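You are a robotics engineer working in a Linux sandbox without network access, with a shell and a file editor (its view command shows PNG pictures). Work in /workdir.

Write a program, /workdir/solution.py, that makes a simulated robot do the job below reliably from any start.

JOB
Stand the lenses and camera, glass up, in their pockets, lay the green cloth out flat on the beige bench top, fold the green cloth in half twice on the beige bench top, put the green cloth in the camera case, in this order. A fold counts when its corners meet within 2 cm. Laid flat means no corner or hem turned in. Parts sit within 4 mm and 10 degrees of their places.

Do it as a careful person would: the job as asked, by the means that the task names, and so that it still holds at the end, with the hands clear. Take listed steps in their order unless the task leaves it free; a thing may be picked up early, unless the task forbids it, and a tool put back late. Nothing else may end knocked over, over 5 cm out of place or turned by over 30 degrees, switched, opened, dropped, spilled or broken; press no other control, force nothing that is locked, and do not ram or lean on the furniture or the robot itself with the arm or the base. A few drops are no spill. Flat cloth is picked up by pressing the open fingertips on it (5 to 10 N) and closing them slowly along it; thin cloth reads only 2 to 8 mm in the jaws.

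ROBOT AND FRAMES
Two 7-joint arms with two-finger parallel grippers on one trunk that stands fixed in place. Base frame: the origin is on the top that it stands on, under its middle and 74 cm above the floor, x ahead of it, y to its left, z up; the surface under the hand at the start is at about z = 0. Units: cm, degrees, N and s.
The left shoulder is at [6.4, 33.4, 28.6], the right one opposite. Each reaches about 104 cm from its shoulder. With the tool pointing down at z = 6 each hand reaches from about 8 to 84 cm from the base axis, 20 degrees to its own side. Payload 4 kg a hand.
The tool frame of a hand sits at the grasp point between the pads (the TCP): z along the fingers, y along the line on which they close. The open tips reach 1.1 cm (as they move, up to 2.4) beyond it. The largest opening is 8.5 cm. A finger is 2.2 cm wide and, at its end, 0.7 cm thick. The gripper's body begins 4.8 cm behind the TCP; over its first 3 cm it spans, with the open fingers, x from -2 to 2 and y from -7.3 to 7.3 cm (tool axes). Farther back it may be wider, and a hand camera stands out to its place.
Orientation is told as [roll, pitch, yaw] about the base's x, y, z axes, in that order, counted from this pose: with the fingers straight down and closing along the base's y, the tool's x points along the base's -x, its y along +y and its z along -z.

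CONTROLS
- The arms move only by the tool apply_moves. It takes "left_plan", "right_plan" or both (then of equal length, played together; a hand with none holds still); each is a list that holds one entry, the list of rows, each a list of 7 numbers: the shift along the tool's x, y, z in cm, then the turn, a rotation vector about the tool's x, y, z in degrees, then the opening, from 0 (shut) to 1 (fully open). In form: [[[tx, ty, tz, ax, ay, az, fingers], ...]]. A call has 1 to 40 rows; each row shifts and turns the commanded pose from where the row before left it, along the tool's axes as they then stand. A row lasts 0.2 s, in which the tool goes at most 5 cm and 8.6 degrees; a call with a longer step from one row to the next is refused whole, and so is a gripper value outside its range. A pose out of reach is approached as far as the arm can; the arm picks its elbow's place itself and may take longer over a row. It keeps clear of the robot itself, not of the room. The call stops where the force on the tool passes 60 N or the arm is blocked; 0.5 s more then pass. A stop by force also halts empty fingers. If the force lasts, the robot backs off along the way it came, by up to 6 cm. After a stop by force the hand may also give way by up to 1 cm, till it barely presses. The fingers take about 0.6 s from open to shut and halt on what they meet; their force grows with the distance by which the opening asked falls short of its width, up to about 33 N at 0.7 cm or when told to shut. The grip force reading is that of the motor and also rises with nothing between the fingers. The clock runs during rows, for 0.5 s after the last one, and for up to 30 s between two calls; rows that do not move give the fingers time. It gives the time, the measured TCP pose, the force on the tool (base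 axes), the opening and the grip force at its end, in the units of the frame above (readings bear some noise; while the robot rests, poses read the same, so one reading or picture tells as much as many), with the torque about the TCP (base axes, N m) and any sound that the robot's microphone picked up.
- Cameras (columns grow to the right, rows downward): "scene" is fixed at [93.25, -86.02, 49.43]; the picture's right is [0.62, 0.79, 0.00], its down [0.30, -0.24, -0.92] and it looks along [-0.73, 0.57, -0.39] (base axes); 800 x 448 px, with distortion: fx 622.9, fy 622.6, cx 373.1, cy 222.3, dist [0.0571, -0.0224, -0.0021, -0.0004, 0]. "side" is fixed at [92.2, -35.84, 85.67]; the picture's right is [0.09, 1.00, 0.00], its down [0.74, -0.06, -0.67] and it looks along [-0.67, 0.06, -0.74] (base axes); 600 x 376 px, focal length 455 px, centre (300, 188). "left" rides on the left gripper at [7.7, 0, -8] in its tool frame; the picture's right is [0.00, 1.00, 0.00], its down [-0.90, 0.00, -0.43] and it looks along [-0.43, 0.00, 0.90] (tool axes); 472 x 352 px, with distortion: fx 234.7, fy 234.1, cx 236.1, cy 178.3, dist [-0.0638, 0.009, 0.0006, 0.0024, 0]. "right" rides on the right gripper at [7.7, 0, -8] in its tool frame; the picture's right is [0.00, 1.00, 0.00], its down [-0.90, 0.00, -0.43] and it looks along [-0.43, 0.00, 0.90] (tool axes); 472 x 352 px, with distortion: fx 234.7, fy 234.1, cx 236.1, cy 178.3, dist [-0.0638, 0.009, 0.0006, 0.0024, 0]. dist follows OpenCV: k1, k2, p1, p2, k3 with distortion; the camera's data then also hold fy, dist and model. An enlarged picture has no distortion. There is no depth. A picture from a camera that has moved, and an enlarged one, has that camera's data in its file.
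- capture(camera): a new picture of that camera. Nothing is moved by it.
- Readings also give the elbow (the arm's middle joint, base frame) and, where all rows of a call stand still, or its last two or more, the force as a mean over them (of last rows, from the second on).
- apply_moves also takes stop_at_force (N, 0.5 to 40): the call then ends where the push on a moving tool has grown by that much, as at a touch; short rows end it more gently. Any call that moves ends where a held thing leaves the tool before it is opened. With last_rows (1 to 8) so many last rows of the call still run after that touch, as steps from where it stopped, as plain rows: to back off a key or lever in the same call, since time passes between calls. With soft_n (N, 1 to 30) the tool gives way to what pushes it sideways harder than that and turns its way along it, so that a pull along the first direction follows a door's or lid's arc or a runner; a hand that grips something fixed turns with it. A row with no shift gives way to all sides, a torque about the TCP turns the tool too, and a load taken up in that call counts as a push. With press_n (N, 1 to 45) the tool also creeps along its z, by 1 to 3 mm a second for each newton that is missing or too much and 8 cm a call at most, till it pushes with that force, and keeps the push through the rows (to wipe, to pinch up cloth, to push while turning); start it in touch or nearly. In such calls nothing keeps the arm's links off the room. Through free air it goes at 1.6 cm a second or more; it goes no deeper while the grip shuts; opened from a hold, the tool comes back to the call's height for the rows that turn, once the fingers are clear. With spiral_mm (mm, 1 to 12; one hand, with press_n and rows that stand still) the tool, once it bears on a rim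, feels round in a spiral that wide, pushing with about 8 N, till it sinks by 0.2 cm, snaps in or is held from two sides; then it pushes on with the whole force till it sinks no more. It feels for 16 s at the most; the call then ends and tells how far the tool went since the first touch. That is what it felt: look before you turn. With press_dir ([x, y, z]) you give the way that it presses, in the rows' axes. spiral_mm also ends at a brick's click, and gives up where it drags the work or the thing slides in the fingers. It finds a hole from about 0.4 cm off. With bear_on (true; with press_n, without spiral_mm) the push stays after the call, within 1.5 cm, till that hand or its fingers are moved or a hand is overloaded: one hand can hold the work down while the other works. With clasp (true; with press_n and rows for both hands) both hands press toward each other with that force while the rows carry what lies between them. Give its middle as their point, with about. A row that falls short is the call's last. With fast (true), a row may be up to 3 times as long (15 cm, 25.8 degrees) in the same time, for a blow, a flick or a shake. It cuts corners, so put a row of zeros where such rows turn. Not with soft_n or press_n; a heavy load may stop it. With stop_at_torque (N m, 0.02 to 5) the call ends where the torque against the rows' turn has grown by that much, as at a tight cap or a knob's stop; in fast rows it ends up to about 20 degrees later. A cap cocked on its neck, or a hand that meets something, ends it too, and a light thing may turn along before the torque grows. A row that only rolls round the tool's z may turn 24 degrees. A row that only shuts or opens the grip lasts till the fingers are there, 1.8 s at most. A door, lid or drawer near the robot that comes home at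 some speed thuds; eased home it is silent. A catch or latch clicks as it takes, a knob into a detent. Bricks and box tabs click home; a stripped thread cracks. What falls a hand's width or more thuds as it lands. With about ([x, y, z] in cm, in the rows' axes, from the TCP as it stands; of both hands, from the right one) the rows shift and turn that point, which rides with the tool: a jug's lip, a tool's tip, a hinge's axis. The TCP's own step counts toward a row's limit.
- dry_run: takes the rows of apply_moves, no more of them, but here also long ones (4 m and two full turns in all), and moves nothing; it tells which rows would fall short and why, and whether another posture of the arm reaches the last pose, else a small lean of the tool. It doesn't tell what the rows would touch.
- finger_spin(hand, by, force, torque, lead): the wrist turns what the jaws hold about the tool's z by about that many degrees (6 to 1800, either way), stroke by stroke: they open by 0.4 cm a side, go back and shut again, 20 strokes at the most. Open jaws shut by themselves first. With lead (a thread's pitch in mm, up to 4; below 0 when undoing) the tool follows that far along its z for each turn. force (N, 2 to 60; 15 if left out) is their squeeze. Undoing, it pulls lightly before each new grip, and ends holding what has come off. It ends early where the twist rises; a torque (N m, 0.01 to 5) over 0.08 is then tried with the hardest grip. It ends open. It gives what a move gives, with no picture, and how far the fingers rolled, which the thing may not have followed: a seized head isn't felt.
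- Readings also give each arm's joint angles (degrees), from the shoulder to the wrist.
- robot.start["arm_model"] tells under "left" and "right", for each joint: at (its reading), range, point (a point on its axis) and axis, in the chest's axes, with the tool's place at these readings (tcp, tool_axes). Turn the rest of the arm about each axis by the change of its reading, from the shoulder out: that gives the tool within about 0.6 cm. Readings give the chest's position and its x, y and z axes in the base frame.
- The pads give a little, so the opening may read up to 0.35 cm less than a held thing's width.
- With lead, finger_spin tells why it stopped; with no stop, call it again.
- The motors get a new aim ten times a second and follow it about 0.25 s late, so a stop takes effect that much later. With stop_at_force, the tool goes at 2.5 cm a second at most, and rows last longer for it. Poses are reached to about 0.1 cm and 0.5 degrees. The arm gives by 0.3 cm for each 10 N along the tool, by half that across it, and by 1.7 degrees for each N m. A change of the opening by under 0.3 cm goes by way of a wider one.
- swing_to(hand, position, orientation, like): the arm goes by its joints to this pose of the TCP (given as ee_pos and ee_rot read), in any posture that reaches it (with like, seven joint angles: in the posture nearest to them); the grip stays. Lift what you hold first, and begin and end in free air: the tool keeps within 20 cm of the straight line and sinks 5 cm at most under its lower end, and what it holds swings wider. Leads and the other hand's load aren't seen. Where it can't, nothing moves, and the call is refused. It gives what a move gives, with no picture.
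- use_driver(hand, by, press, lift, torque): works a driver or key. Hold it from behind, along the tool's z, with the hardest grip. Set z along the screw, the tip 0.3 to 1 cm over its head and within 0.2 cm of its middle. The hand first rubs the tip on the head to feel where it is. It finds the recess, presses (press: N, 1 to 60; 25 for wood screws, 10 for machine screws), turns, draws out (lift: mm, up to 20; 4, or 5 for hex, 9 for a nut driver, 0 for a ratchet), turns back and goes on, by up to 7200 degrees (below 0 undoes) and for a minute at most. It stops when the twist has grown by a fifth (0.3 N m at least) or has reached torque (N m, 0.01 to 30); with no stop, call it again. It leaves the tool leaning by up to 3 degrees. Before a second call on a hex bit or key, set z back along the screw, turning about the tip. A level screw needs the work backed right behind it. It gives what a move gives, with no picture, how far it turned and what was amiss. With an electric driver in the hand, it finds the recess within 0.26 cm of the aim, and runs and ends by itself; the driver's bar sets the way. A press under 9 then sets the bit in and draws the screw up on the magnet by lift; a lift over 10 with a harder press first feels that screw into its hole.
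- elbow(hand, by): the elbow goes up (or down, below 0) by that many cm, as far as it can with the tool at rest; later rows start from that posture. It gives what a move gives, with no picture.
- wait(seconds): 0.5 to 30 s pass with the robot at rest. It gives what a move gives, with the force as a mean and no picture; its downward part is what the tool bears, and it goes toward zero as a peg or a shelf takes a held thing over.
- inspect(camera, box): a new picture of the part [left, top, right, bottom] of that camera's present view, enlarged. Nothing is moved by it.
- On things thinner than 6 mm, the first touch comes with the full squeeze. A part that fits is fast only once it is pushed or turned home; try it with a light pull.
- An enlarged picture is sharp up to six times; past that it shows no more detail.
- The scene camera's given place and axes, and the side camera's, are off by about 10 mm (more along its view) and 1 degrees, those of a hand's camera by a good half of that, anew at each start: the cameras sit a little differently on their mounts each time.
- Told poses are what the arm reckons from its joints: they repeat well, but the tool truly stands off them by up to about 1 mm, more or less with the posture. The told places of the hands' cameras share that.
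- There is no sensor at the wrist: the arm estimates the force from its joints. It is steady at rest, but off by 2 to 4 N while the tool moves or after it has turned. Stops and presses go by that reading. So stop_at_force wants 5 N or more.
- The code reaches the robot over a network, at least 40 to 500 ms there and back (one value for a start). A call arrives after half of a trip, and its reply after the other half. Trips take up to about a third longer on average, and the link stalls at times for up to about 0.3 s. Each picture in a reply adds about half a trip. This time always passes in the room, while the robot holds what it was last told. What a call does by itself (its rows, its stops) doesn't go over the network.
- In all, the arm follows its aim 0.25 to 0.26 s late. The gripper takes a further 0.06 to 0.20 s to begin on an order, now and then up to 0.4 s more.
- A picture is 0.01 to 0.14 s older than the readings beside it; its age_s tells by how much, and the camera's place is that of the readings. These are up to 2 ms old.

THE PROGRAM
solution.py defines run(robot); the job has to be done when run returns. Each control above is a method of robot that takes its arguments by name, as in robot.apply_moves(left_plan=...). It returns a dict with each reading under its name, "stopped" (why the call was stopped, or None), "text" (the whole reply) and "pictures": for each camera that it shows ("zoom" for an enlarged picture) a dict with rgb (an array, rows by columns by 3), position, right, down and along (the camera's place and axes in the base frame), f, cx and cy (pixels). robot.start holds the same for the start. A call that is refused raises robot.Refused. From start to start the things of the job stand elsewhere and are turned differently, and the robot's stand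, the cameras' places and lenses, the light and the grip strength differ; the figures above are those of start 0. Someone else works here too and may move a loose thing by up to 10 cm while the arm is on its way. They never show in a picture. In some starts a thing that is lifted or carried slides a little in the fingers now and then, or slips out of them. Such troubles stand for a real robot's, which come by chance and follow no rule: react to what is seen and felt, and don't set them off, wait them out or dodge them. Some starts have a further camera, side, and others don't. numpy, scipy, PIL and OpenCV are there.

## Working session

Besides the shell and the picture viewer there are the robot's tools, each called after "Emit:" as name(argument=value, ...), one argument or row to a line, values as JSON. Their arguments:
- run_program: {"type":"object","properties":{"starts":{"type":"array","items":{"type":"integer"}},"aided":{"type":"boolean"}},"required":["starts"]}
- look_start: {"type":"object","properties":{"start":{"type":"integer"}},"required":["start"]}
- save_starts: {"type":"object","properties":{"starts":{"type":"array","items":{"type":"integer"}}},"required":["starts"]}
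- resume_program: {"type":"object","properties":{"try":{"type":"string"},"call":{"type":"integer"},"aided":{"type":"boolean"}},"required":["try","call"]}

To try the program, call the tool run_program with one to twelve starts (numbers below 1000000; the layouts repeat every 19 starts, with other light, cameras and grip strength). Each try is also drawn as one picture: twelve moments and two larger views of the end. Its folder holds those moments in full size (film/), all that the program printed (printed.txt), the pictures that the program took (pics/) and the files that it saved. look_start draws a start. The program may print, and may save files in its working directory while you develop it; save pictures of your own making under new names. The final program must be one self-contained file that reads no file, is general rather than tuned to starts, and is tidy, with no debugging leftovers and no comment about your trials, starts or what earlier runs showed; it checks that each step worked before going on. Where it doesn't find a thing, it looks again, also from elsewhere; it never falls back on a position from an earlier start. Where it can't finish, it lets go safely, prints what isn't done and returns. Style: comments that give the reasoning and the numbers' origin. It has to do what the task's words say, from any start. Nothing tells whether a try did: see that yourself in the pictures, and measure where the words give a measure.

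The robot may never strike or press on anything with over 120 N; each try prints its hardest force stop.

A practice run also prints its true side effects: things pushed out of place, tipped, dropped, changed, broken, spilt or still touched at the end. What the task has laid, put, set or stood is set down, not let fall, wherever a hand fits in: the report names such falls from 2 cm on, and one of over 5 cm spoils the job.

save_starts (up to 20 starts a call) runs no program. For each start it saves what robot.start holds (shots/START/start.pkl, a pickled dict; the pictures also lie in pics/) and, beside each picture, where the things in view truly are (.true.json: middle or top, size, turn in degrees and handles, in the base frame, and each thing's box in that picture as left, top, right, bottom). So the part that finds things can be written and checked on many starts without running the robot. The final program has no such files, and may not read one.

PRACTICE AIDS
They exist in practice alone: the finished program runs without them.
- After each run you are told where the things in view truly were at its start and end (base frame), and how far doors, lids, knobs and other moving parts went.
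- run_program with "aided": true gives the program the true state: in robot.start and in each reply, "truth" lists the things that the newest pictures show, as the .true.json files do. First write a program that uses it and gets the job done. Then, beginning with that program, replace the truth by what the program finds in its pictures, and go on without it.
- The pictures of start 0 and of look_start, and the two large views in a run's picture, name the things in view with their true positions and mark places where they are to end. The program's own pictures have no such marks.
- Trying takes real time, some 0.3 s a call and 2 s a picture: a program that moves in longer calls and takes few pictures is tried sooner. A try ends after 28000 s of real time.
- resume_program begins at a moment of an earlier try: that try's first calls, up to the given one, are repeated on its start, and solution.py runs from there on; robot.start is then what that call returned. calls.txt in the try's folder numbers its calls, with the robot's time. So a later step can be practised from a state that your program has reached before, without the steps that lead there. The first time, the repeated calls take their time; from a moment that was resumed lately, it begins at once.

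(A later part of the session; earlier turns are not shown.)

```bash
cd /workdir; diff -r dev/src_027 src | head -300; ls runs | tail -30
```

```text
diff -r dev/src_027/a_rig.py src/a_rig.py
0a1,8
> """Packs a camera kit: stands three lenses and a camera in their pockets, lays the green cloth out
> flat, folds it in half twice and puts it in the case.
> 
> Everything is found with the two hand cameras, which are first calibrated on the case's foam. Both
> halves of the job are loops that look, do the step that is due and look again, so a thing that was
> moved or has slipped is simply found anew. Lengths are in cm, angles in degrees, forces in N, and
> places in the base frame unless said otherwise. Near, far, left and right are as the robot sees them.
> """
diff -r dev/src_027/d_clothsee.py src/d_clothsee.py
118c118,119
<         corners = np.array([self.corner(self.farthest(self.slant + diagonal)).place for diagonal in (135, 225, 315, 45)])
---
>         corners = np.array([self.corner(self.farthest(self.slant + diagonal)).place
>                             for diagonal in (135, 225, 315, 45)])
diff -r dev/src_027/f_stow.py src/f_stow.py
39a40,46
> def end_grips(part):
>     """The ways to hold a lying part end to end: a last resort, if it has rolled against a wall."""
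>     for flip, aside in itertools.product((90, -90), (0.45, -0.45)) if abs(part.tilt - 90) < 20 else ():
>         axes = tool_axes(bearing(part.axis) + flip)
>         yield Grip((part.middle + axes @ (aside, 0, 0.7 - tip_reach(part.height)), axes), part.height, 0, 90)
> 
> 
101,104c108,109
<     def plan(self, part):
<         """The best way to take a part to its pocket; failing that, to put it on a free spot in a
<         handier pose; or None."""
<         case, relief = self.scene.case, self.scene.relief(without=part.name)
---
>     def picks(self, part, ways, relief):
>         """Cost, hand, grip and opening for those of these grips that can be made, the cheapest first."""
106c111
<         for hand, grip in itertools.product(HANDS, grips(part)):
---
>         for hand, grip in itertools.product(HANDS, ways):
112c117,123
<         picks.sort(key=lambda pick: pick[0])
---
>         return sorted(picks, key=lambda pick: pick[0])
> 
>     def plan(self, part):
>         """The best way to take a part to its pocket; failing that, to put it on a free spot in a
>         handier pose; or None."""
>         case, relief = self.scene.case, self.scene.relief(without=part.name)
>         picks = self.picks(part, grips(part), relief) or self.picks(part, end_grips(part), relief)
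202c213
<             return [3 * off @ across, 2 * off @ level, 0.5 * off[2], 6 * part.axis @ across]
---
>             return [3 * off @ across, 2 * off @ level, 0.5 * off[2], 6 * (part.axis - held.axis) @ across]
diff -r dev/src_027/g_pinch.py src/g_pinch.py
66c66,67
<             cost = 300 * max(load - 0.97, 0) + 150 * max(later - 0.97, 0) + 2 * load + tilt ** 2 / (20 if pinch.at_edge else 40) + 200 * blocked
---
>             cost = (300 * max(load - 0.97, 0) + 150 * max(later - 0.97, 0) + 2 * load
>                     + tilt ** 2 / (20 if pinch.at_edge else 40) + 200 * blocked)
82,83c83,85
<         cost, left, right = min(((left[0] + right[0] + 20 * max(3 - clearance(left[2], right[2]), 0), left[1], right[1])
<                                  for left, right in itertools.product(*options)), key=lambda pair: pair[0])
---
>         pairs = [(left[0] + right[0] + 20 * max(3 - clearance(left[2], right[2]), 0), left[1], right[1])
>                  for left, right in itertools.product(*options)]
>         cost, left, right = min(pairs, key=lambda pair: pair[0])
138,139c140
<         for hand in pinches:
<             trace("pinch", hand, self.rig.width(hand), self.rig.squeeze(hand), self.tip(hand))
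---
>         trace("pinch", *[f"{hand} {rig.width(hand)} {rig.squeeze(hand)} {self.tip(hand)}" for hand in pinches])
190c191,192
<         edge. As it rises, the lower pad follows the drooping corner outward."""
---
>         edge so that its knuckles clear the bench. The lower pad, 2.2 cm wide, passes 0.7 cm before the
>         bench and under the corner, which droops by 1 to 2.5 cm, and follows it outward as it lifts it."""
195,196c197,199
<                               (2.6, 0, 3, 9, 8.5), (2.6, 0, -3.9, 6, 8.5), (2.1, 2.1, -3.9, 0, 8.5), (2.6, 2.1, -1.6, 0, 8.5),
<                               (2.1, 2.1, -0.3, 2, 7), (2.1, 2.1, -0.3, 5, 3), (2.1, 2.1, -0.3, 7, 0))]
---
>                               (2.6, 0, 3, 9, 8.5), (2.2, 0, -3.9, 6, 8.5), (1.85, 2.1, -3.9, 0, 8.5),
>                               (2.2, 2.1, -1.6, 0, 8.5), (2, 2.1, -0.3, 2, 7), (2, 2.1, -0.3, 5, 3),
>                               (2, 2.1, -0.3, 7, 0))]
219c222,223
<             steps = [(1, low - 0.3), (1.4, 0.2), (2, 0.2), (2, 8)] if smooth else [(1, low + up) for up in (0.3, 1.5, 6)]
---
>             steps = ([(1, low - 0.3), (1.4, 0.2), (2, 0.2), (2, 8)] if smooth else
>                      [(1, low + up) for up in (0.3, 1.5, 6)])
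diff -r dev/src_027/h_cloth.py src/h_cloth.py
26c26
<     INSET, HEM_BITE, R1, SWERVE, ROUNDS = 3.8, 2.2, 3.5, -50, 24
---
>     ROUNDS = 18  # five make the whole job; that leaves room to begin again twice over
32c32
<         self.left_y = min(self.board_y - 3.5, -17)
---
>         self.left_y = min(self.board_y - 3.5, -17)  # where the cloth's left hem is laid
46a47
>                 print(f"The cloth is {('untidy', 'flat', 'folded once', 'folded twice', 'in the case')[stage]}.")
118c119
<         that is short, raised or turned back shows behind it; a neat one does by 1.3 cm."""
---
>         that is short, raised or turned back shows behind it; a neat one does by 1 to 3 cm."""
120c121,122
<         view = self.scene.look_at("right", corner, 20, 45, bearing(inward), points=corner + 2 * inward + circle(5, 0, 12))
---
>         view = self.scene.look_at("right", corner, 20, 45, bearing(inward),
>                                   points=corner + 2 * inward + circle(5, 0, 12))
198c200,201
<         over the bench's edge, and clamps it. Gives the outline as it then lay."""
---
>         over the bench's edge, and clamps it. Gives the outline as it then lay. The pads get all but
>         1.4 cm of the overhang, so several layers, whose corners may differ by 1 cm, need that much more."""
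236a240
>         # Drawn in by 28 cm, the lowest point has just come onto the bench.
303c307,308
<         overhang = 2.7 if max(left[0], right[0]) < self.edge_x + 1 else -2.5
---
>         droops = min(left[0], right[0]) > self.edge_x - 0.5 or max(left[0], right[0]) > self.edge_x + 1
>         overhang = -3.5 if droops else 2.55  # a pad's width and a little; any longer, it hangs straight down
316c321,322
<                                    (tool_axes(45, 25, -135), tool_axes(135, 25, 135))], CLOTH - 2, span - 4, self.edge_x - CLOTH)
---
>                                    (tool_axes(45, 25, -135), tool_axes(135, 25, 135))],
>                                   CLOTH - 2, span - 4, self.edge_x - CLOTH)
326,330c332,336
<         insets = np.maximum(1.1 + 1.4 * gaps + max(CLOTH - 0.7 - length(hem), 0), self.INSET)
<         pinches = [edge_pinch(outline.beside(corners[k] + side * insets[k] * unit(hem)).place, bearing(hem) - 90,
<                               self.HEM_BITE) for k, side in ((FAR_LEFT, 1), (FAR_RIGHT, -1))]
<         self.draw_in(outline, pinches, CLOTH - self.HEM_BITE - 1,
<                      (self.edge_x - 1.5 - CLOTH + self.HEM_BITE, self.left_y - insets[FAR_LEFT], 1.8))
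---
>         insets, bite = np.maximum(1.1 + 1.4 * gaps + max(CLOTH - 0.7 - length(hem), 0), 3.8), 2.2
>         pinches = [edge_pinch(outline.beside(corners[k] + side * insets[k] * unit(hem)).place, bearing(hem) - 90, bite)
>                    for k, side in ((FAR_LEFT, 1), (FAR_RIGHT, -1))]
>         self.draw_in(outline, pinches, CLOTH - bite - 1,
>                      (self.edge_x - 1.5 - CLOTH + bite, self.left_y - insets[FAR_LEFT], 1.8))
344,348c350,355
<         pinches = [ridge_pinch(end + ((outline.beside(end).place - end) @ along + inset) * along, bearing(along) + 90, self.R1)
<                    for end, inset in zip(ends, (2.2, -2.2))]
<         self.draw_in(outline, pinches, (CLOTH - self.R1) / 2, (self.edge_x - 14, self.left_y - 1.5, 1.8), self.SWERVE)
<         self.middle = at_height(sum(map(self.fingers.tip, HANDS)) / 2 + 7 * heading(self.SWERVE), 0)
<         self.fingers.release(dict.fromkeys(HANDS, -2.5 * heading(self.SWERVE)))
---
>         opening, swerve = 3.5, -50  # the swerve leaves a pair of corners pointing at the edge, for the next fold
>         pinches = [ridge_pinch(end + ((outline.beside(end).place - end) @ along + inset) * along,
>                                bearing(along) + 90, opening) for end, inset in zip(ends, (2.2, -2.2))]
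>         self.draw_in(outline, pinches, (CLOTH - opening) / 2, (self.edge_x - 14, self.left_y - 1.5, 1.8), swerve)
>         self.middle = at_height(sum(map(self.fingers.tip, HANDS)) / 2 + 7 * heading(swerve), 0)
>         self.fingers.release(dict.fromkeys(HANDS, -2.5 * heading(swerve)))
369c376,377
<                 "right": [(place, tool_axes(90 + trail / 2, 25, 90 + trail), trail) for place, trail in routes["right"]]}
---
>                 "right": [(place, tool_axes(90 + trail / 2, 25, 90 + trail), trail)
>                           for place, trail in routes["right"]]}
423,424c431,432
<                 rig.move({hand: [(*easy_pose(hand, fingers.tip(hand) + (0, SIDE[hand] * aside, 6), rig.pose(hand)[1]), 4.0)
<                                  for aside in (0, 10)]})
---
>                 places = [fingers.tip(hand) + (0, SIDE[hand] * aside, 6) for aside in (0, 10)]
>                 rig.move({hand: [(*easy_pose(hand, place, rig.pose(hand)[1]), 4.0) for place in places]})
diff -r dev/src_027/i_main.py src/i_main.py
24c24,25
<     undone += ["laying the cloth flat", "the first fold", "the second fold", "putting the cloth in the case"][folding.stage:]
---
>     undone += ["laying the cloth flat", "the first fold", "the second fold",
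>                "putting the cloth in the case"][folding.stage:]
026_start177
026_start181
026_start182
026_start183
026_start184
026_start185
027_start186
027_start187
027_start188
027_start189
027_start190
027_start191
027_start192
027_start193
027_start194
027_start195
027_start196
027_start197
028_start198
028_start199
028_start200
028_start201
028_start202
028_start203
028_start204
028_start205
028_start206
028_start207
028_start208
028_start209
```

```bash
cd /workdir; cat src/h_cloth.py
```

```text
# ---------------------------------------------------------------- spreading and folding the cloth

CLOTH = 35.1  # its side, measured lying flat
NEAR_LEFT, NEAR_RIGHT, FAR_RIGHT, FAR_LEFT = range(4)
UNTIDY, FLAT, HALVED, QUARTERED, PACKED = range(5)
# For each stage: the sides as they show in pictures, by how much they may be off, and how far the
# outline may stay from their corners and stray from their lines. A tip that is turned in shows by
# half its length. Corners that miss each other by the 2 cm allowed add 1 cm across the fold, and
# leave a notch about as deep.
LOOKS = {FLAT: (35.25, 1.15, 1.05, 1.35), HALVED: ((35.6, 17.7), (1.3, 1.0), 1.3, 1.3),
         QUARTERED: (17.9, 1.2, 1.15, 1.15)}


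class NotSeen(Trouble):
    """A picture shows no cloth."""


class Folding:
    """Lays the cloth flat, folds it twice and puts it in the case.

    All of it is done by one move: hang the cloth in front of the bench and draw it in over the
    edge. What hangs is pulled straight by its own weight, so nothing can turn under."""

    ROUNDS = 18  # five make the whole job; that leaves room to begin again twice over

    def __init__(self, scene):
        self.scene, self.rig, self.fingers = scene, scene.rig, Fingers(scene)
        # The work is done to the right of the board, where both arms reach.
        self.board_y = scene.case.board.to_base([0, Case.BOARD[0][1], 0])[1]
        self.left_y = min(self.board_y - 3.5, -17)  # where the cloth's left hem is laid
        self.middle = np.array([25, scene.case.origin[1] - 60, 0])  # where to look first
        self.edge_x = None
        self.stage = UNTIDY

    def run(self):
        """Looks at the cloth and does the step that is due, over and over."""
        tries = 0  # at this stage; after two, the cloth is shaken out afresh
        for _ in range(self.ROUNDS):
            try:
                self.put_down()
                self.edge_x = self.edge_x or self.find_edge()
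                outline = self.survey()
                stage = self.judge(outline)
                tries, self.stage = 1 + tries * (stage == self.stage), stage
                print(f"The cloth is {('untidy', 'flat', 'folded once', 'folded twice', 'in the case')[stage]}.")
                if stage == PACKED:
                    return
                if stage > UNTIDY and tries < 3:
                    (self.halve, self.quarter, self.pack)[stage - FLAT](outline)
                elif self.hem_lies_open(outline, [FAR_LEFT, FAR_RIGHT]) and tries < 5:
                    self.lay_again(outline)
                elif self.hem_lies_open(outline, [NEAR_RIGHT, FAR_RIGHT]) and tries < 4:
                    self.turn_round(outline)
                else:
                    self.stage, tries = UNTIDY, 0
                    self.shake_out(outline)
            except Trouble as trouble:
                print(f"Looking again: {trouble}.")

    def find_edge(self):
        self.make_room()
        for x, y in ((50, -20), (58, -12), (44, -26)):
            spot = np.array([x, self.left_y + y, 0])
            edge_x = front_edge(self.scene.look_at("right", spot, 44), spot[1])
            if edge_x:
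                return edge_x
        raise Trouble("the bench's front edge isn't to be seen")

    def make_room(self):
        self.scene.travel("left", (np.array([40, max(self.left_y, self.middle[1]) + 32, 30]), tool_axes(150)))

    def outline_in(self, view):
        rim = cloth_rim(view)
        if rim is None:
            raise NotSeen("the cloth isn't to be seen")
        return Outline(view, rim, self.scene.case.height(Outline(view, rim).middle) + 0.15)

    def see(self, hand, middle, distance):
        """The outline in a picture from above that is about square to the bench."""
        twist = wrap(180 - easy_yaw(hand, middle)) if hand == "right" else 0
        return self.outline_in(self.scene.look_at(hand, middle, distance, twist=twist))

    def survey(self):
        """The whole outline, wherever on the bench the cloth is."""
        distance = (47, 40, 30, 30)[self.stage]
        for first in [self.middle] + [np.array([35, self.board_y + y, 0]) for y in (-20, -50, 10)]:
            self.middle = first
            with contextlib.suppress(NotSeen):
                for _ in range(3):
                    self.make_room()
                    outline = self.see("right", self.middle - (1.5, 0, 0), distance)
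                    off, self.middle, distance = length(outline.middle - self.middle), outline.middle, 47
                    if not outline.cut_off and off < 6:
                        return outline
            distance = 47
        raise Trouble("the cloth isn't to be seen")

    def judge(self, outline):
        """The stage that the outline shows: the next one, still the same, or else UNTIDY."""
        corners, gaps = outline.corners()
        sides = length(corners - np.roll(corners, -1, axis=0))
        # Its top is up to 1.5 cm over the floor, so at the wall it shows 0.6 cm beyond it.
        if within(self.scene.case.to_own(outline.points), *Case.BAY, 0.6).all():
            # The corners were clamped together all the way; a layer that fell out would change the area.
            kept = self.stage == QUARTERED and 290 < outline.area < 345 and gaps[NEAR_LEFT] < 1.2
            return PACKED if kept else UNTIDY
        may_advance = corners[:, 0].max() < self.edge_x + 2.0  # a step counts only on the bench top
        for stage, (wanted, slack, gap, stray) in LOOKS.items():
            if (0 <= stage - self.stage <= may_advance and corners[:, 1].max() < self.board_y + 0.5
                    and np.all(abs(sides.reshape(2, 2) - wanted) < slack)
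                    and gaps.max() < gap and outline.waviness(corners) < stray):
                return stage if stage < QUARTERED or self.top_reaches(corners[FAR_RIGHT], outline.middle) else UNTIDY
        return UNTIDY

    def top_reaches(self, corner, middle):
        """Whether the top layer ends at this corner of the outline too. Seen aslant from outside, one
        that is short, raised or turned back shows behind it; a neat one does by 1 to 3 cm."""
        inward = unit(middle - corner)
        view = self.scene.look_at("right", corner, 20, 45, bearing(inward),
                                  points=corner + 2 * inward + circle(5, 0, 12))
        trace("top", length(view.on_plane(top_face(view), 0.4) - corner).min(initial=9))
        return length(view.on_plane(top_face(view), 0.4) - corner).min(initial=9) < 3.2

    def hem_lies_open(self, outline, ends):
        """Whether the cloth is spread, with the hem between these two corners straight and whole."""
        corners, gaps = outline.corners()
        return (outline.area > 0.7 * CLOTH ** 2 and gaps[ends].max() < 2
                and -0.7 < length(np.subtract(*corners[ends])) - CLOTH < 1.7)

    def routes(self, tips, hang, end, swerve=0):
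        """For each hand the places that its fingertips pass from tips on, each with the bearing in
        which the cloth is to trail: straight up, so that nothing is dragged askew; out, till after
        three steps it hangs, hang cm long, in front of the bench; and in, till the left one is at end.
        The way bends by swerve degrees at its end."""
        line = at_height(tips[1] - tips[0], 0)
        skew = wrap(bearing(line) + 90)
        x, y, z = end
        aside = 0.08 * swerve  # so that the hand on the inside of the curve doesn't back up
        lifted = at_height(tips[0], min(hang + 4, 20))
        out = np.array([self.edge_x + 5, y + aside, hang + 4])
        steps = [(lifted, skew), ((lifted + out) / 2, skew / 2), (out, 0),
                 (at_height(out, min(0.45 * hang, 12)), 0), ((self.edge_x, out[1], 5), 0)]
        if swerve:
            steps += [((x - 1, out[1], 3.5), 0), ((x - 2, y + 0.8 * aside, 3.2), swerve / 3),
                      ((x - 1.6, y + 0.4 * aside, 3.0), swerve / 1.5), (end, swerve)]
        else:
            steps += [((x + 6, y, 3.5), 0), ((x + 3, y, z + 1.2), 0), (end, 0)]
        return {hand: [(left + k * length(line) * heading(trail - 90), trail) for left, trail in steps]
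                for k, hand in enumerate(HANDS)}

    def draw_in(self, outline, pinches, *way):
        """Makes these pinches, the left hand's first, and takes the cloth along the routes for that
        way. Both hands move as one piece and lean only as the cloth can bend: it keeps any shear."""
        fingers = self.fingers
        routes = self.routes([pinch.spot for pinch in pinches], *way)
        fingers.take(outline, {
            hand: pinch._replace(route=[(place, trail - route[0][1]) for place, trail in (*route[:3:2], route[-1])])
            for pinch, (hand, route) in zip(pinches, routes.items())})
        ways = {hand: [(place, turn(UP, trail - route[0][1]) @ self.rig.pose(hand)[1], trail) for place, trail in route]
                for hand, route in self.routes(list(map(fingers.tip, HANDS)), *way).items()}
        fingers.carry({hand: steps[:1] for hand, steps in ways.items()}, speed=12, rest=1)
        trace("HANG", self)
        fingers.carry({hand: steps[1:3] for hand, steps in ways.items()}, rest=2)
        trace("HANG", self)
        fingers.carry({hand: steps[3:] for hand, steps in ways.items()})

    def stretch_and_draw(self, pairs, hang, span, end_x):
        """Hangs what the hands hold in front of the bench, pulls it taut, to this span at most, and
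        draws it in till the hands are at end_x. The tools have the first of these pairs of axes in
        the air and the second on the bench."""
        fingers = self.fingers

        def follow(tips, pair, steps, **options):
            routes = self.routes(tips, hang, np.array([end_x, self.left_y - 2, 1.8]))
            fingers.carry({hand: [(place, turn(UP, trail) @ axes) for place, trail in routes[hand][steps]]
                           for axes, hand in zip(pair, HANDS)}, **options)

        follow(list(map(fingers.tip, HANDS)), pairs[0], slice(3), rest=2)
        self.rig.move({"right": [easy_pose("right", fingers.tip("left") - (0, span, 0), pairs[0][1])]},
                      speed=2.5, stop_at_force=10)
        trace("stretched", length(fingers.tip("right") - fingers.tip("left")))
        trace("HANG", self)
        follow([fingers.tip("left"), fingers.tip("right") + (0, 0.8, 0)], pairs[1], slice(2, None))

    def take_first(self, hand, outline, pinches, tries=4):
        """Makes the first of these pinches that the hand can get at, a little askew if need be."""
        for wanted in pinches:
            edge = wanted.spot - wanted.at_edge * (wanted.opening - 1.4) * heading(wanted.way)
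            options = [wanted._replace(spot=edge + turn(UP, off) @ (wanted.spot - edge), way=wanted.way + off)
                       for off in (0, 20, -20, 40, -40)]
            costs = [abs(pinch.way - wanted.way) / 4 + self.fingers.plan({hand: pinch})[0] for pinch in options]
            if min(costs) < 60 and edge[0] < self.edge_x - 1:
                return self.fingers.take(outline, {hand: options[np.argmin(costs)]}, tries)
        raise Trouble("the cloth can't be got at")

    def take_corner(self, outline, tip, depth, overhang):
        """Slides the cloth, by a spot so deep inside the corner at tip, till that corner stands out so far
        over the bench's edge, and clamps it. Gives the outline as it then lay. The pads get all but
        1.4 cm of the overhang, so several layers, whose corners may differ by 1 cm, need that much more."""
        inward = outline.corner(tip).inward
        corner = outline.farthest(inward + 180, tip) - 0.4 * heading(inward)
        # Pointing inward, the right hand reaches the edge only in front of its own shoulder.
        goal = np.array([self.edge_x + overhang, np.clip(tip[1], -41, min(self.board_y - 15, -26)), 0])
        for _ in range(3):
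            spot = corner + depth * heading(inward)
            self.fingers.slide(outline, spot, inward + 90, goal - (depth, 0, 0) - spot, wrap(180 - inward))
            outline = self.see("right", goal - (11, 0, 0), 34)
            corner, inward = outline.farthest(0) + (0.4, 0, 0), 180
            beyond = outline.points[outline.points[:, 0] > self.edge_x, 1]
            if len(beyond):  # it droops, so its length is told from its width at the edge
                corner = np.array([self.edge_x + np.ptp(beyond) / 2.25, beyond.mean(), 0])
            trace("beyond", corner[0] - self.edge_x, outline.points[:, 0].max() - self.edge_x)
            if overhang - 0.45 < corner[0] - self.edge_x < 4.3:  # a longer one would fold in the pads
                self.fingers.clamp(np.array([self.edge_x, corner[1], 0]))
                return outline
        raise Trouble("the corner doesn't come to hang over the edge")

    def shake_out(self, outline):
        """Gets two neighbouring corners into the hands and lays the cloth out.

        Hung from a point of its hem, its lowest point is a corner. Hung from both, its lowest point
        is a neighbour of that corner."""
        fingers = self.fingers
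        tips = sorted(outline.tips(), key=lambda tip: tip.angle / 10 - length(tip.place - outline.middle)
                      - 0.3 * tip.place[0])
        pinches = [edge_pinch(tip.place, tip.inward, 3.0) for tip in tips if tip.place[1] < self.board_y - 3]
        if outline.area > min(450, 0.8 * np.prod(outline.extents)):
            # It lies spread or folded. A low ridge takes the top layer alone; and it is made well
            # off a corner, since hung from two opposite ones, the others hang together.
            hems = [outline.beside(tip.place, along) for along in (12, -12)
                    for tip in sorted(tips, key=lambda tip: tip.place @ heading(135))]
            pinches = [ridge_pinch(hem.place + 4 * heading(hem.inward), hem.inward + 90, 3.2) for hem in hems]
        pinches += [ridge_pinch((outline.middle + tip.place) / 2, 90, 5.0) for tip in tips]
        # Should it hang over the edge, a pinch close to it could let it slide off.
        self.take_first("right", outline, sorted(pinches, key=lambda pinch: pinch.spot[0] > self.edge_x - 7))

        self.take_tail()
        # Drawn in by 28 cm, the lowest point has just come onto the bench.
        self.stretch_and_draw([(tool_axes(180), tool_axes(150))] * 2, 31, 40, self.edge_x - 28)
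        fingers.release({"right": 2.5 * heading(180)})
        aside = tool_axes(180, 25, -90)  # the wrist leans away from the right forearm
        fingers.carry({"left": [(fingers.tip("left") + (6, 0, 2), aside)]})

        self.middle = np.array([44, self.left_y - CLOTH / 2, 0])
        outline = self.see("right", self.middle + (3, -3, 0), 38)
        apex = max(outline.tips(180), key=lambda tip: tip.place[0] - tip.angle / 20)
        trace("apex", apex, length(apex.place - fingers.tip("left")))
        if apex.angle > 140 or not 18 < length(apex.place - fingers.tip("left")) < CLOTH + 1:
            raise Trouble("the lowest point wasn't the next corner")
        # In all, the left hand gives 1.5 cm more slack than the slide takes up.
        fingers.carry({"left": [(fingers.tip("left") + (max(self.edge_x - 1.8 - apex.place[0], 0), 0, 0), aside)]})
        self.take_corner(outline, apex.place, 7.5, 2.7)
        self.stretch_and_draw([[tool_axes(90)] * 2, (tool_axes(45), tool_axes(135))], CLOTH - 2, CLOTH - 2,
                              self.edge_x - CLOTH)
        self.smooth_out()

    def take_tail(self):
        """Draws what the right hand holds over the bench's edge, and pinches its tail with the left."""
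        fingers, y = self.fingers, self.left_y - 7
        start, axes = fingers.tip("right"), tool_axes(165)
        # It hangs up to 47 cm long, its corners up to 10 cm off the plumb line.
        out = self.edge_x + 11
        fingers.carry({"right": [((max(start[0], 34), start[1] + np.clip(y - start[1], -5, 5), 33), axes),
                                 ((48, y, 49), axes), ((out, y, 48), axes)]}, speed=20, rest=2)
        fingers.carry({"right": [((out, y, 18), axes), ((33, y, 14), axes)]}, speed=20)
        self.middle = np.array([40, y - 5, 0])
        aside = 14  # out of the left hand's way
        for z in (14, 20, 24, 28, 31):
            fingers.carry({"right": [((24, y - aside, z), axes)]})
            outline = self.see("left", np.array([46, y - 3, 0]), 34)
            tail = max(outline.tips(180), key=lambda tip: tip.place @ heading(15) - tip.angle / 20)
            trace("tail", tail)
            if tail.place[0] > 52 and tail.place[1] < -38:  # but that would draw this one out of its reach
                aside = 7
            if outline.points[:, 0].max() > self.edge_x - 4:
                continue
            if length(tail.place - at_height(fingers.tip("right"), 0)) < 17:  # side by side, the hands need 15 cm
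                break
            # A tail that is rolled to a point stands off the bench. The tilted finger would pass over a flat one.
            pinch = (edge_pinch(tail.place, tail.inward, 2.7) if tail.angle < 85 else
                     ridge_pinch(tail.place + 2.7 * heading(tail.inward), tail.inward, 3.2))
            if attempt(lambda: self.take_first("left", outline, [pinch], 2), 1):
                return
        raise Trouble("the cloth's tail can't be got hold of")

    def smooth_out(self):
        self.fingers.release(dict.fromkeys(HANDS, 2.5 * heading(180)), smooth=True)
        self.middle = np.array([self.edge_x - 2 - CLOTH / 2, self.left_y - CLOTH / 2, 0])

    def turn_round(self, outline):
        """Gives the cloth a quarter turn to the left, by two spots of a diagonal, since laying opens
        a hem only if it hangs lowest. The corners pass the board on a circle of 25 cm."""
        self.middle = np.array([36, self.left_y - 22.5, 0])
        self.fingers.shove(outline, {
            hand: [(outline.middle + min(2 * share, 1) * (self.middle - outline.middle)
                    + SIDE[hand] * 14 * heading(45 + 90 * share), tool_axes(90 + 90 * share, lean, -90))
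                   for share in np.linspace(0, 1, 7)] for hand, lean in zip(HANDS, (20, 0))})

    def lay_by_corners(self, outline):
        """Slides the far hem out over the bench's edge, clamps its corners and lays the cloth out by them."""
        fingers = self.fingers
        left, right = outline.corners()[0][[FAR_LEFT, FAR_RIGHT]]
        skew, span = turn(UP, bearing(left - right) - 90), length(left - right)
        # The length of what droops doesn't show, so such a hem is only fetched back for now.
        droops = min(left[0], right[0]) > self.edge_x - 0.5 or max(left[0], right[0]) > self.edge_x + 1
        overhang = -3.5 if droops else 2.55  # a pad's width and a little; any longer, it hangs straight down
        y = min(self.board_y - 1.8, self.left_y + 1.7)  # so that the right arm reaches its corner
        ends = np.array([(self.edge_x, y, 0), (self.edge_x, y - span, 0)])
        ways = {}
        for hand, corner, end in zip(HANDS, (left, right), ends):
            inset, axes = np.array([-5.5, -4 * SIDE[hand], 0]), tool_axes(120, 30 * (hand == "left"), -50)
            ways[hand] = [(corner + skew @ inset, skew @ axes), (end + inset + (overhang, 0, 0), axes)]
        fingers.shove(outline, ways)
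        self.middle = ends.mean(axis=0) + (overhang - CLOTH / 2, 0, 0)
        if overhang > 0:
            fingers.clamp_hem(ends)
            # The fingers point along the hem, so they lean toward each other.
            self.stretch_and_draw([(tool_axes(90, 40, -90), tool_axes(90, 40, 90)),
                                   (tool_axes(45, 25, -135), tool_axes(135, 25, 135))],
                                  CLOTH - 2, span - 4, self.edge_x - CLOTH)
            self.smooth_out()

    def lay_again(self, outline):
        """Lays the cloth out by its far hem, which the last laying left straight."""
        corners, gaps = outline.corners()
        if gaps[[FAR_LEFT, FAR_RIGHT]].max() < LOOKS[FLAT][2]:
            return self.lay_by_corners(outline)  # unlike a pinch, that leaves no crease
        hem = corners[FAR_RIGHT] - corners[FAR_LEFT]
        # The fingers keep off a corner or side that is turned in, or they would crease it so.
        insets, bite = np.maximum(1.1 + 1.4 * gaps + max(CLOTH - 0.7 - length(hem), 0), 3.8), 2.2
        pinches = [edge_pinch(outline.beside(corners[k] + side * insets[k] * unit(hem)).place, bearing(hem) - 90, bite)
                   for k, side in ((FAR_LEFT, 1), (FAR_RIGHT, -1))]
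        self.draw_in(outline, pinches, CLOTH - bite - 1,
                     (self.edge_x - 1.5 - CLOTH + bite, self.left_y - insets[FAR_LEFT], 1.8))
        self.smooth_out()

    def halve(self, outline):
        """Lifts the line between the middles of the left and right hems. Both halves then hang from it,
        corner to corner, and are laid down together.

        The cloth keeps the shear that it lies with, so the line is turned most of the way toward
        square to those hems."""
        sides = outline.corners()[0][[[NEAR_LEFT, FAR_LEFT], [NEAR_RIGHT, FAR_RIGHT]], :]
        ends = sides.mean(axis=1)
        across = unit((sides[:, 1] - sides[:, 0]).sum(axis=0))
        ends -= 0.7 * ((ends[1] - ends[0]) @ across) * np.outer((-0.5, 0.5), across)
        along = unit(ends[1] - ends[0])
        opening, swerve = 3.5, -50  # the swerve leaves a pair of corners pointing at the edge, for the next fold
        pinches = [ridge_pinch(end + ((outline.beside(end).place - end) @ along + inset) * along,
                               bearing(along) + 90, opening) for end, inset in zip(ends, (2.2, -2.2))]
        self.draw_in(outline, pinches, (CLOTH - opening) / 2, (self.edge_x - 14, self.left_y - 1.5, 1.8), swerve)
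        self.middle = at_height(sum(map(self.fingers.tip, HANDS)) / 2 + 7 * heading(swerve), 0)
        self.fingers.release(dict.fromkeys(HANDS, -2.5 * heading(swerve)))

    def quarter(self, outline):
        """Takes the halved cloth by its left end, draws it in lengthwise, and brings that end back
        over onto the other."""
        rig, fingers = self.rig, self.fingers
        outline = self.take_corner(outline, outline.corners()[0][FAR_LEFT], 7.5, 3.6)
        # The left hand pinches the end 2 cm from the first fold; there the top layer carries both.
        spine = outline.corner(outline.farthest(90))
        hem = heading(spine.inward + 45)
        pinch = edge_pinch(outline.beside(spine.place + 2.0 * hem).place, spine.inward - 45, 2.8, drop=0.2)
        y, turned = self.left_y - 4, wrap(180 - pinch.way)
        way = CLOTH - 2, (self.edge_x - CLOTH, y, 5)
        fingers.take(outline, {"left": pinch._replace(route=[(np.array([self.edge_x - 2, y, 2]), turned)])})
        tips = list(map(fingers.tip, HANDS))
        inset = turn(UP, turned) @ at_height(tips[0] - spine.place, 0)
        left_axes, right_axes = turn(UP, turned) @ rig.pose("left")[1], tool_axes(45, 35, 135)

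        # The hands are only 12 cm apart, so their wrists lean away from each other.
        routes = self.routes(tips, *way)
        ways = {"left": [(place, turn(UP, trail) @ left_axes, -25) for place, trail in routes["left"]],
                "right": [(place, tool_axes(90 + trail / 2, 25, 90 + trail), trail)
                          for place, trail in routes["right"]]}
        fingers.carry({hand: steps[:3] for hand, steps in ways.items()}, rest=2)
        # Going back up and down at 45 degrees, they neither lift the lower half nor drag over it.
        for steps, axes in zip(ways.values(), (left_axes, right_axes)):
            steps += [(steps[-1][0] + (12.5, 0, 9), *steps[-1][1:]), (steps[-1][0] + (21, 0, 3), axes, 0)]
        fingers.carry({hand: steps[3:] for hand, steps in ways.items()}, rest=1)

        left, right = map(self.corner_below, HANDS)
        skew = turn(UP, bearing(left - right) - 90)
        # Let go from this height, the ends fall outward by a little more than the fingers had of them.
        left, right = left + skew @ (inset + (1.3, 0, 0)), right + skew @ (-1.85, 1.8, 0)
        left = right + length(tips[0] - tips[1]) * unit(left - right)
        trace("BELOW", left, right)
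        fingers.carry({"left": [(at_height(left, 2.3), skew @ left_axes, 0)],
                       "right": [(at_height(right, 1.6), skew @ right_axes, 135)]}, speed=8, rest=1)
        trace("HANG", self)
        fingers.release({"left": 1.8 * skew @ heading(0)}, 2.8, wider=3.2)
        fingers.release({"right": 4 * skew @ heading(-45)}, 2.5)
        self.middle = (left + right) / 2 - (6, 0, 0)

    def corner_below(self, hand):
        """The corner of the cloth's far end on that hand's side."""
        guess = np.array([self.edge_x - 4.2, self.fingers.tip(hand)[1] + 1 + 2.5 * SIDE[hand], 0])
        return self.outline_in(self.rig.look(hand)).farthest(45 * SIDE[hand], guess)

    def pack(self, outline):
        """Lifts the folded cloth by its four corners, which keeps them together, and lays it into the
        case along the bay's diagonal. Its lower tip trips on the rim, so it can't turn under."""
        scene, fingers = self.scene, self.fingers
        scene.measure_case("left")
        scene.park("left")
        self.take_corner(outline, outline.farthest(-25), 11, 3.6)
        bay = scene.case.to_base([*np.mean(Case.BAY, axis=0), Case.BAY_Z])
        trail = bearing(scene.case.axes[:, 0]) - 45
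        # Of its 25 cm from corner to corner, 22 hang under the fingers and 9 lie between them and its middle.
        start, end = fingers.tip("right"), bay - 9 * heading(trail) + 1.4 * UP
        upright, leaning = tool_axes(trail - 90), tool_axes(trail - 90, 20, trail)
        fingers.carry({"right": [(start + (-4, 0, 11), tool_axes(90, 15, 180)), (start + (-8, 0, 26), tool_axes(90)),
                                 (at_height(end + 30 * heading(trail), 27), upright),
                                 (at_height(end + 30 * heading(trail), 24), upright)]}, rest=2)
        fingers.carry({"right": [(at_height(end + 24 * heading(trail), 22), upright),
                                 (end + 3 * heading(trail) + 1.5 * UP, leaning, trail), (end, leaning, trail)]},
                      speed=12, rest=1)
        trace("HANG", self)
        fingers.release({"right": -2.2 * heading(trail)}, 2.2)  # as much as the bay's corner has room for
        self.middle = at_height(bay, 0)

    def put_down(self):
        """If a step was broken off: takes an empty hand out of the way, brings what is still held over
        the work place, and lets go of it."""
        fingers, rig = self.fingers, self.rig
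        tips = {hand: fingers.tip(hand) for hand in HANDS if fingers.holds(hand)}
        for hand in HANDS:
            if hand not in tips and (tips or fingers.tip(hand)[2] < 6):
                places = [fingers.tip(hand) + (0, SIDE[hand] * aside, 6) for aside in (0, 10)]
                rig.move({hand: [(*easy_pose(hand, place, rig.pose(hand)[1]), 4.0) for place in places]})
        if tips and max(tip[2] for tip in tips.values()) > 3.5:
            x, y, z = np.max(list(tips.values()), axis=0)
            aside = min(self.left_y - (4 if len(tips) == 2 else 10) - y, 0)
            rig.move({hand: [easy_pose(hand, at_height(tip + (to_x - x, aside, 0), height), rig.pose(hand)[1])
                             for to_x, height in ((x, max(z, 8)), (32, max(z, 28)), (26, 3))]
                      for hand, tip in tips.items()}, speed=15)
            self.middle = at_height(np.mean(list(map(fingers.tip, tips)), axis=0) + (8, 0, 0), 0)
        if tips:
            fingers.release({hand: 3 * unit(at_height(fingers.tip(hand) - self.middle, 0)) for hand in tips})
```

```bash
cd /workdir; cat src/g_pinch.py; cat src/i_main.py
```

```text
# ---------------------------------------------------------------- holding the cloth

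# The fingers come down opening cm apart on a line with the bearing way, and meet at spot. At an
# edge the outer one is lower by drop, to reach the bench beside the cloth. route lists the places
# that they are to be carried through, each with the turn (degrees) that they have made by then.
Pinch = collections.namedtuple("Pinch", "spot way opening at_edge drop route")
HOVER = 5.0
# What the shut fingers read: up to 0.03 cm on nothing, up to 0.13 on a fringe that would slip out,
# 0.15 to 0.33 on two to four layers, and over 0.5 if the cloth is wedged across them.
SOMETHING, FIRM, WEDGED = 0.04, 0.135, 0.45


def edge_pinch(place, inward, bite, route=(), drop=0.13):
    """One finger holds the cloth down, bite cm inside its edge; the other sweeps the edge up to it."""
    return Pinch(place + bite * heading(inward), inward, bite + 1.4, True, drop, route)


def ridge_pinch(spot, across, opening):
    """Both fingers stand on the cloth and push up a ridge between them."""
    return Pinch(spot, across, opening, False, 0.0, ())


def clamp_pose(tip, toward, lean, opening):
    """The pose that points down and toward a bearing, with the end of the lower pad at tip."""
    axes = tool_axes(toward - 90, lean, toward)
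    return tip - axes @ (0, -opening / 2, tip_reach(opening)), axes, opening


class Fingers:
    """Pinches the cloth, carries it and lets it go."""

    def __init__(self, scene):
        self.scene, self.rig = scene, scene.rig

    def tip(self, hand):
        p, axes = self.rig.pose(hand)
        return p + tip_reach(0) * axes[:, 2]

    def holds(self, hand, width=SOMETHING):
        rig = self.rig
        return rig.opening[hand] == 0 and rig.width(hand) > width and rig.squeeze(hand) > 1

    def poses(self, hand, pinch, relief):
        """Costs and poses for touching down, the cheapest first. The tool may only tilt about the
        line on which it closes, so that both fingers touch."""
        way = heading(pinch.way)
        middle = pinch.spot - pinch.at_edge * pinch.opening / 2 * way
        roll = turn(heading(pinch.way - 90), np.degrees(pinch.drop / pinch.opening))
        options = []
        for flip, tilt in itertools.product((90, -90), range(-48, 49, 4)):
            axes = roll @ turn(way, tilt) @ tool_axes(pinch.way + flip)
            p = middle - axes @ (-np.clip(5 * axes[2, 0], -0.7, 0.7), 0, tip_reach(pinch.opening))
            p[2] = self.scene.case.height(middle) - axes[2, 2] * tip_reach(pinch.opening) + 1.1 * abs(axes[2, 0])
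            load = max(strain(hand, p + up * UP, axes) for up in (0, HOVER))
            later = 0
            for place, turned in pinch.route if load < 1.3 else ():
                pose = easy_pose(hand, place, turn(UP, turned) @ axes, pinch.way + turned)
                later = max(later, strain(hand, *pose))
                # A last joint that has to go the long way round would wring the cloth.
                if abs(unwound(hand, *pose)[1] - unwound(hand, p, axes)[1] - turned) > 180:
                    later = 3
            points = posed(hand_skin(round(pinch.opening, 1)), (p, axes))
            blocked = relief.room(points, 0.4) < -0.3 or relief.cramped(points)
            cost = (300 * max(load - 0.97, 0) + 150 * max(later - 0.97, 0) + 2 * load
                    + tilt ** 2 / (20 if pinch.at_edge else 40) + 200 * blocked)
            options.append((cost, (p, axes)))
        return sorted(options, key=lambda option: option[0])

    def plan(self, pinches):
        """The cost of these pinches, and poses for them that keep the two hands apart."""
        rig, relief = self.rig, self.scene.relief()
        options = []
        for hand in HANDS:
            if hand in pinches:
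                pinch = pinches[hand]
                follow = pinch.at_edge * pinch.opening / 2 * heading(pinch.way)
                options.append([(cost, (p, axes), arm_balls(hand, p + follow, axes, pinch.opening))
                                for cost, (p, axes) in self.poses(hand, pinch, relief)[:36]])
            else:
                options.append([(0, rig.pose(hand), arm_balls(hand, *rig.pose(hand), rig.width(hand)))])
        pairs = [(left[0] + right[0] + 20 * max(3 - clearance(left[2], right[2]), 0), left[1], right[1])
                 for left, right in itertools.product(*options)]
        cost, left, right = min(pairs, key=lambda pair: pair[0])
        return cost, {"left": left, "right": right}

    def approach(self, outline, pinches):
        """Brings each hand named over its pinch; gives the poses, set right by a close look."""
        cost, poses = self.plan(pinches)
        trace("take", pinches, cost, [lean_and_yaw(poses[hand][1]) for hand in pinches])
        if cost > 70 * len(pinches):
            raise Trouble("the cloth can't be reached there")
        for hand in sorted(pinches, reverse=True):
            p, axes = poses[hand]
            self.scene.travel(hand, (p + HOVER * UP, axes), round(pinches[hand].opening, 1), other_stays=True)
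            poses[hand] = p + outline.shift_in(self.rig.look(hand), pinches[hand].spot), axes
        return poses

    def take(self, outline, pinches, tries=4):
        """Pinches the cloth with each hand named. A hand that gets no firm hold tries again."""
        poses = self.approach(outline, pinches)
        for roll in (3, -3, 3, -3)[:tries]:
            self.close(pinches, self.touch_down(pinches, poses))
            pinches = {hand: pinch for hand, pinch in pinches.items() if not self.holds(hand, FIRM)}
            if not pinches:
                return
            for hand, pinch in pinches.items():
                p, axes = poses[hand]
                pinches[hand] = pinch._replace(opening=pinch.opening + 0.7)  # a longer stretch buckles sooner
                if pinch.at_edge:  # by turns harder on the bench and on the cloth
                    poses[hand] = p + 0.35 * heading(pinch.way), turn(heading(pinch.way - 90), roll) @ axes
        self.rig.move({hand: [(*raised(self.rig.pose(hand), up), 4.0) for up in (0, 6)] for hand in pinches})
        raise Trouble("the fingers get no firm hold of the cloth")

    def touch_down(self, pinches, poses):
        """Sets the open fingertips down at these poses. Gives what each hand reads for a push of 8 N."""
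        rig = self.rig
        rig.glide({hand: [(*raised(poses[hand], up), pinch.opening) for up in (0.7 + 1.8 * pinch.at_edge, 0.7)]
                   for hand, pinch in pinches.items()}, speed=10, rest=1)
        pushes = {hand: 8 + float(np.clip(rig.force(hand)[2], -2.5, 5)) for hand in pinches}  # nothing is touched yet
        for hand in pinches:
            rig.move({hand: [rig.pose(hand)]}, rest=5, press_n=pushes[hand], press_dir=(-poses[hand][1][2]).tolist())
        return pushes

    def close(self, pinches, pushes):
        """Shuts the fingers along the bench and lifts them off it; those of both hands at once, since
        the cloth follows the first to close."""
        rig, paths = self.rig, {}
        for hand, pinch in pinches.items():
            p, axes = rig.pose(hand)
            # The tool backs off as the closing tips advance, and at an edge it follows the outer finger.
            paths[hand] = [(p + pinch.at_edge * pinch.opening / 2 * heading(pinch.way)
                            - (tip_reach(0) - tip_reach(pinch.opening)) * axes[:, 2], axes, 0.0)]
        rig.move(paths, speed=3, rest=1, press_n=float(np.mean(list(pushes.values()))),
                 press_dir=unit(-sum(rig.pose(hand)[1][2] for hand in pinches)).tolist())
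        for hand in pinches:
            self.tighten(hand)
        rig.move({hand: [raised(rig.pose(hand), 1.2)] for hand in pinches}, speed=3)
        trace("pinch", *[f"{hand} {rig.width(hand)} {rig.squeeze(hand)} {self.tip(hand)}" for hand in pinches])

    def tighten(self, hand):
        """Only a first touch under 0.6 cm comes with the full squeeze, so a weak grip is made anew."""
        rig = self.rig
        for up in (0.15, 0.25, 0.25):
            if rig.squeeze(hand) < 14 or rig.width(hand) > WEDGED and up < 0.2:
                trace("regrip", rig.width(hand), rig.squeeze(hand))
                rig.move({hand: [(*raised(rig.pose(hand), up), opening) for opening in (rig.width(hand) + 0.4, 0.0)]},
                         rest=1)

    def slide(self, outline, spot, across, shift, turned):
        """Presses the right hand's open fingertips on the cloth, and shifts and turns it on the bench."""
        rig, pinches = self.rig, {"right": ridge_pinch(spot, across, 8.0)}
        push = self.touch_down(pinches, self.approach(outline, pinches))["right"]
        p, axes = rig.pose("right")
        rig.move({"right": [(p + shift, turn(UP, turned) @ axes)]}, speed=6, rest=1, press_n=push,
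                 press_dir=(-axes[2]).tolist())
        rig.move({"right": [raised(rig.pose("right"), 4)]}, speed=10)

    def shove(self, outline, ways):
        """Presses the spread cloth with both hands and takes the fingertips along the bench, each hand's
        through its list of places and axes."""
        rig, starts, paths = self.rig, {}, {}
        for hand in ("right", "left"):
            (p, axes), *paths[hand] = [easy_pose(hand, at_height(tip, 0.4), axes) for tip, axes in ways[hand]]
            self.scene.travel(hand, (p + HOVER * UP, axes), 0.5, other_stays=True)
            starts[hand] = p + outline.shift_in(rig.look(hand), ways[hand][0][0]), axes
        pushes = self.touch_down(dict.fromkeys(starts, ridge_pinch(outline.middle, 0, 0.5)), starts)
        rig.move({hand: [raised(pose, rig.pose(hand)[0][2] - starts[hand][0][2]) for pose in path]
                  for hand, path in paths.items()}, speed=8, rest=1, press_n=float(np.mean(list(pushes.values()))))
        rig.move({hand: [raised(rig.pose(hand), 7)] for hand in HANDS}, speed=10)

    def clamp(self, edge):
        """Takes the corner that hangs over this point of the bench's edge flat between the right hand's
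        pads, with all its layers and without a crease. The lower fingertip goes round under it and
        comes up 0.8 cm before the bench; the tool leans as far as the wrist allows."""
        rig = self.rig
        way = [clamp_pose(edge + (out, 0, up), 180, lean, opening) for out, up, lean, opening in (
            (4.4, 4, 25, 8.5), (4.4, -1.5, 25, 8.5), (3.3, -3.4, 34, 8.5), (0.8, -4.5, 42, 8.5),
            (0.8, 1.1, 37, 8.5), (0.8, 1.1, 35, 5.5), (0.8, 1.1, 33, 2.5), (0.8, 1.1, 30, 0))]
        self.scene.travel("right", way[0][:2])
        rig.glide({"right": way[1:]}, speed=6, rest=1)
        self.tighten("right")
        trace("clamp", "right", rig.width("right"), rig.squeeze("right"), self.tip("right"))
        if not self.holds("right"):
            raise Trouble("the corner isn't in the fingers")

    def clamp_hem(self, ends):
        """Takes both corners of a hem that hangs over the bench's edge between these two points. The left
        arm is too short to come from the front, so each hand comes from its side, 14 degrees off the
        edge so that its knuckles clear the bench. The lower pad, 2.2 cm wide, passes 0.7 cm before the
        bench and under the corner, which droops by 1 to 2.5 cm, and follows it outward as it lifts it."""
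        rig, ways = self.rig, {}
        for hand, end, lean in (("right", ends[1], 41), ("left", ends[0], 46)):
            ways[hand] = [clamp_pose(end + (out, -under * SIDE[hand], up), -104 * SIDE[hand], lean - less, opening)
                          for out, under, up, less, opening in (
                              (2.6, 0, 3, 9, 8.5), (2.2, 0, -3.9, 6, 8.5), (1.85, 2.1, -3.9, 0, 8.5),
                              (2.2, 2.1, -1.6, 0, 8.5), (2, 2.1, -0.3, 2, 7), (2, 2.1, -0.3, 5, 3),
                              (2, 2.1, -0.3, 7, 0))]
            self.scene.travel(hand, ways[hand][0][:2], other_stays=True)
        rig.glide(ways, speed=6, rest=1)
        for hand in HANDS:
            self.tighten(hand)
            trace("clamp", hand, rig.width(hand), rig.squeeze(hand), self.tip(hand))
        if not all(map(self.holds, HANDS)):
            raise Trouble("a corner isn't in the fingers")

    def carry(self, ways, speed=15, **options):
        """Takes each hand named through its list of steps, each the arguments of easy_pose."""
        self.rig.glide({hand: [easy_pose(hand, np.array(tip, float), *more) for tip, *more in way]
                        for hand, way in ways.items()}, speed=speed, **options)
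        if not all(map(self.holds, ways)):
            raise Trouble("the cloth has slipped out")

    def release(self, onward, opening=4.0, wider=0.0, smooth=False):
        """Opens each hand named and takes it on by its vector, which tips the held end over and outward.
        As it rises it opens that much wider, to shed cloth that has spread out between the pads.
        With smooth, the trailing finger goes as far again, low enough to stroke it flat."""
        rig, ways = self.rig, {}
        for hand, shift in onward.items():
            low = posed(hand_skin(0.0), rig.pose(hand))[:, 2].min()
            steps = ([(1, low - 0.3), (1.4, 0.2), (2, 0.2), (2, 8)] if smooth else
                     [(1, low + up) for up in (0.3, 1.5, 6)])
            ways[hand] = []
            for far, z in [(0, low + 0.1)] * 3 + steps:
                pose = easy_pose(hand, at_height(self.tip(hand) + far * shift, z), rig.pose(hand)[1])
                gap = opening + wider * (z > low + 1)
                ways[hand].append((*raised(pose, z - posed(hand_skin(gap), pose)[:, 2].min()), gap))
        rig.move(ways, speed=10)


# ---------------------------------------------------------------- the job

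def run(robot):
    rig = Rig(robot)
    scene = Scene(rig)
    if not attempt(scene.get_bearings):
        print("Nothing is done: the case wasn't found.")
        return
    stowing, folding = Stowing(scene), Folding(scene)
    stowing.run()
    attempt(lambda: let_go(rig))
    if all(map(scene.seated, SHAPES)):
        folding.run()
        attempt(folding.put_down)
        attempt(lambda: scene.park("left"))
        attempt(lambda: scene.check_pockets("right"))
        stowing.run()  # in case a part has been knocked since
        attempt(lambda: let_go(rig))
    for hand in HANDS:
        attempt(lambda: scene.park(hand))
    undone = [f"standing the {name} in its pocket" for name in SHAPES if not scene.seated(name)]
    undone += ["laying the cloth flat", "the first fold", "the second fold",
               "putting the cloth in the case"][folding.stage:]
    print("Not done: " + "; ".join(undone) + "." if undone else "All done.")
```

```bash
cd /workdir/runs; ls 028_start206 | head; head -5 028_start206/calls.txt; cat 028_start206/printed.txt; cat 028_start205/printed.txt;  cat 028_start204/printed.txt; for s in 198 199 200 201 202 203 204 205 206 207 208 209; do tail -1 028_start$s/calls.txt | cut -c1-100; done
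```

```text
calls.txt
film
film.png
pics
printed.txt
solution.py
1 8.7 s swing_to
2 17.4 s swing_to
3 18.7 s apply_moves
4 19.1 s capture
5 23.3 s apply_moves
Looking again: stopped in row 7 (left hand): the held thing left the tool; the commanded pose is now the measured one
The cloth is untidy.
The cloth is untidy.
Looking again: a corner isn't in the fingers.
The cloth is untidy.
The cloth is untidy.
Looking again: a corner isn't in the fingers.
The cloth is untidy.
The cloth is untidy.
The cloth is untidy.
Looking again: a corner isn't in the fingers.
The cloth is untidy.
The cloth is untidy.
The cloth is untidy.
The cloth is flat.
The cloth is folded once.
The cloth is folded twice.
The cloth is in the case.
All done.
Looking again: the blue camera isn't where it was
The cloth is untidy.
The cloth is untidy.
The cloth is flat.
The cloth is untidy.
The cloth is untidy.
The cloth is flat.
Looking again: stopped in row 12 (left hand): the held thing left the tool; the commanded pose is now the measured one.
The cloth is untidy.
Looking again: the lowest point wasn't the next corner.
The cloth is untidy.
Looking again: the lowest point wasn't the next corner.
The cloth is untidy.
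The cloth is untidy.
The cloth is flat.
The cloth is folded once.
The cloth is untidy.
Looking again: the cloth's tail can't be got hold of.
The cloth is untidy.
The cloth is untidy.
The cloth is untidy.
The cloth is untidy.
Looking again: the left hand fell short of its aim.
The cloth is untidy.
Looking again: the cloth's tail can't be got hold of.
Not done: laying the cloth flat; the first fold; the second fold; putting the cloth in the case.
The cloth is untidy.
The cloth is untidy.
Looking again: a corner isn't in the fingers.
The cloth is untidy.
The cloth is untidy.
The cloth is untidy.
The cloth is flat.
The cloth is folded once.
The cloth is untidy.
The cloth is untidy.
The cloth is untidy.
The cloth is untidy.
The cloth is untidy.
The cloth is flat.
The cloth is folded once.
The cloth is folded twice.
The cloth is in the case.
All done.
244 621.5 s apply_moves
293 714.4 s apply_moves
259 593.3 s apply_moves
269 744.6 s apply_moves
234 538.7 s apply_moves
226 565.2 s apply_moves
488 1443.6 s apply_moves
639 1621.9 s apply_moves
438 1145.9 s apply_moves
282 685.0 s apply_moves
260 589.7 s apply_moves
318 746.5 s apply_moves
```

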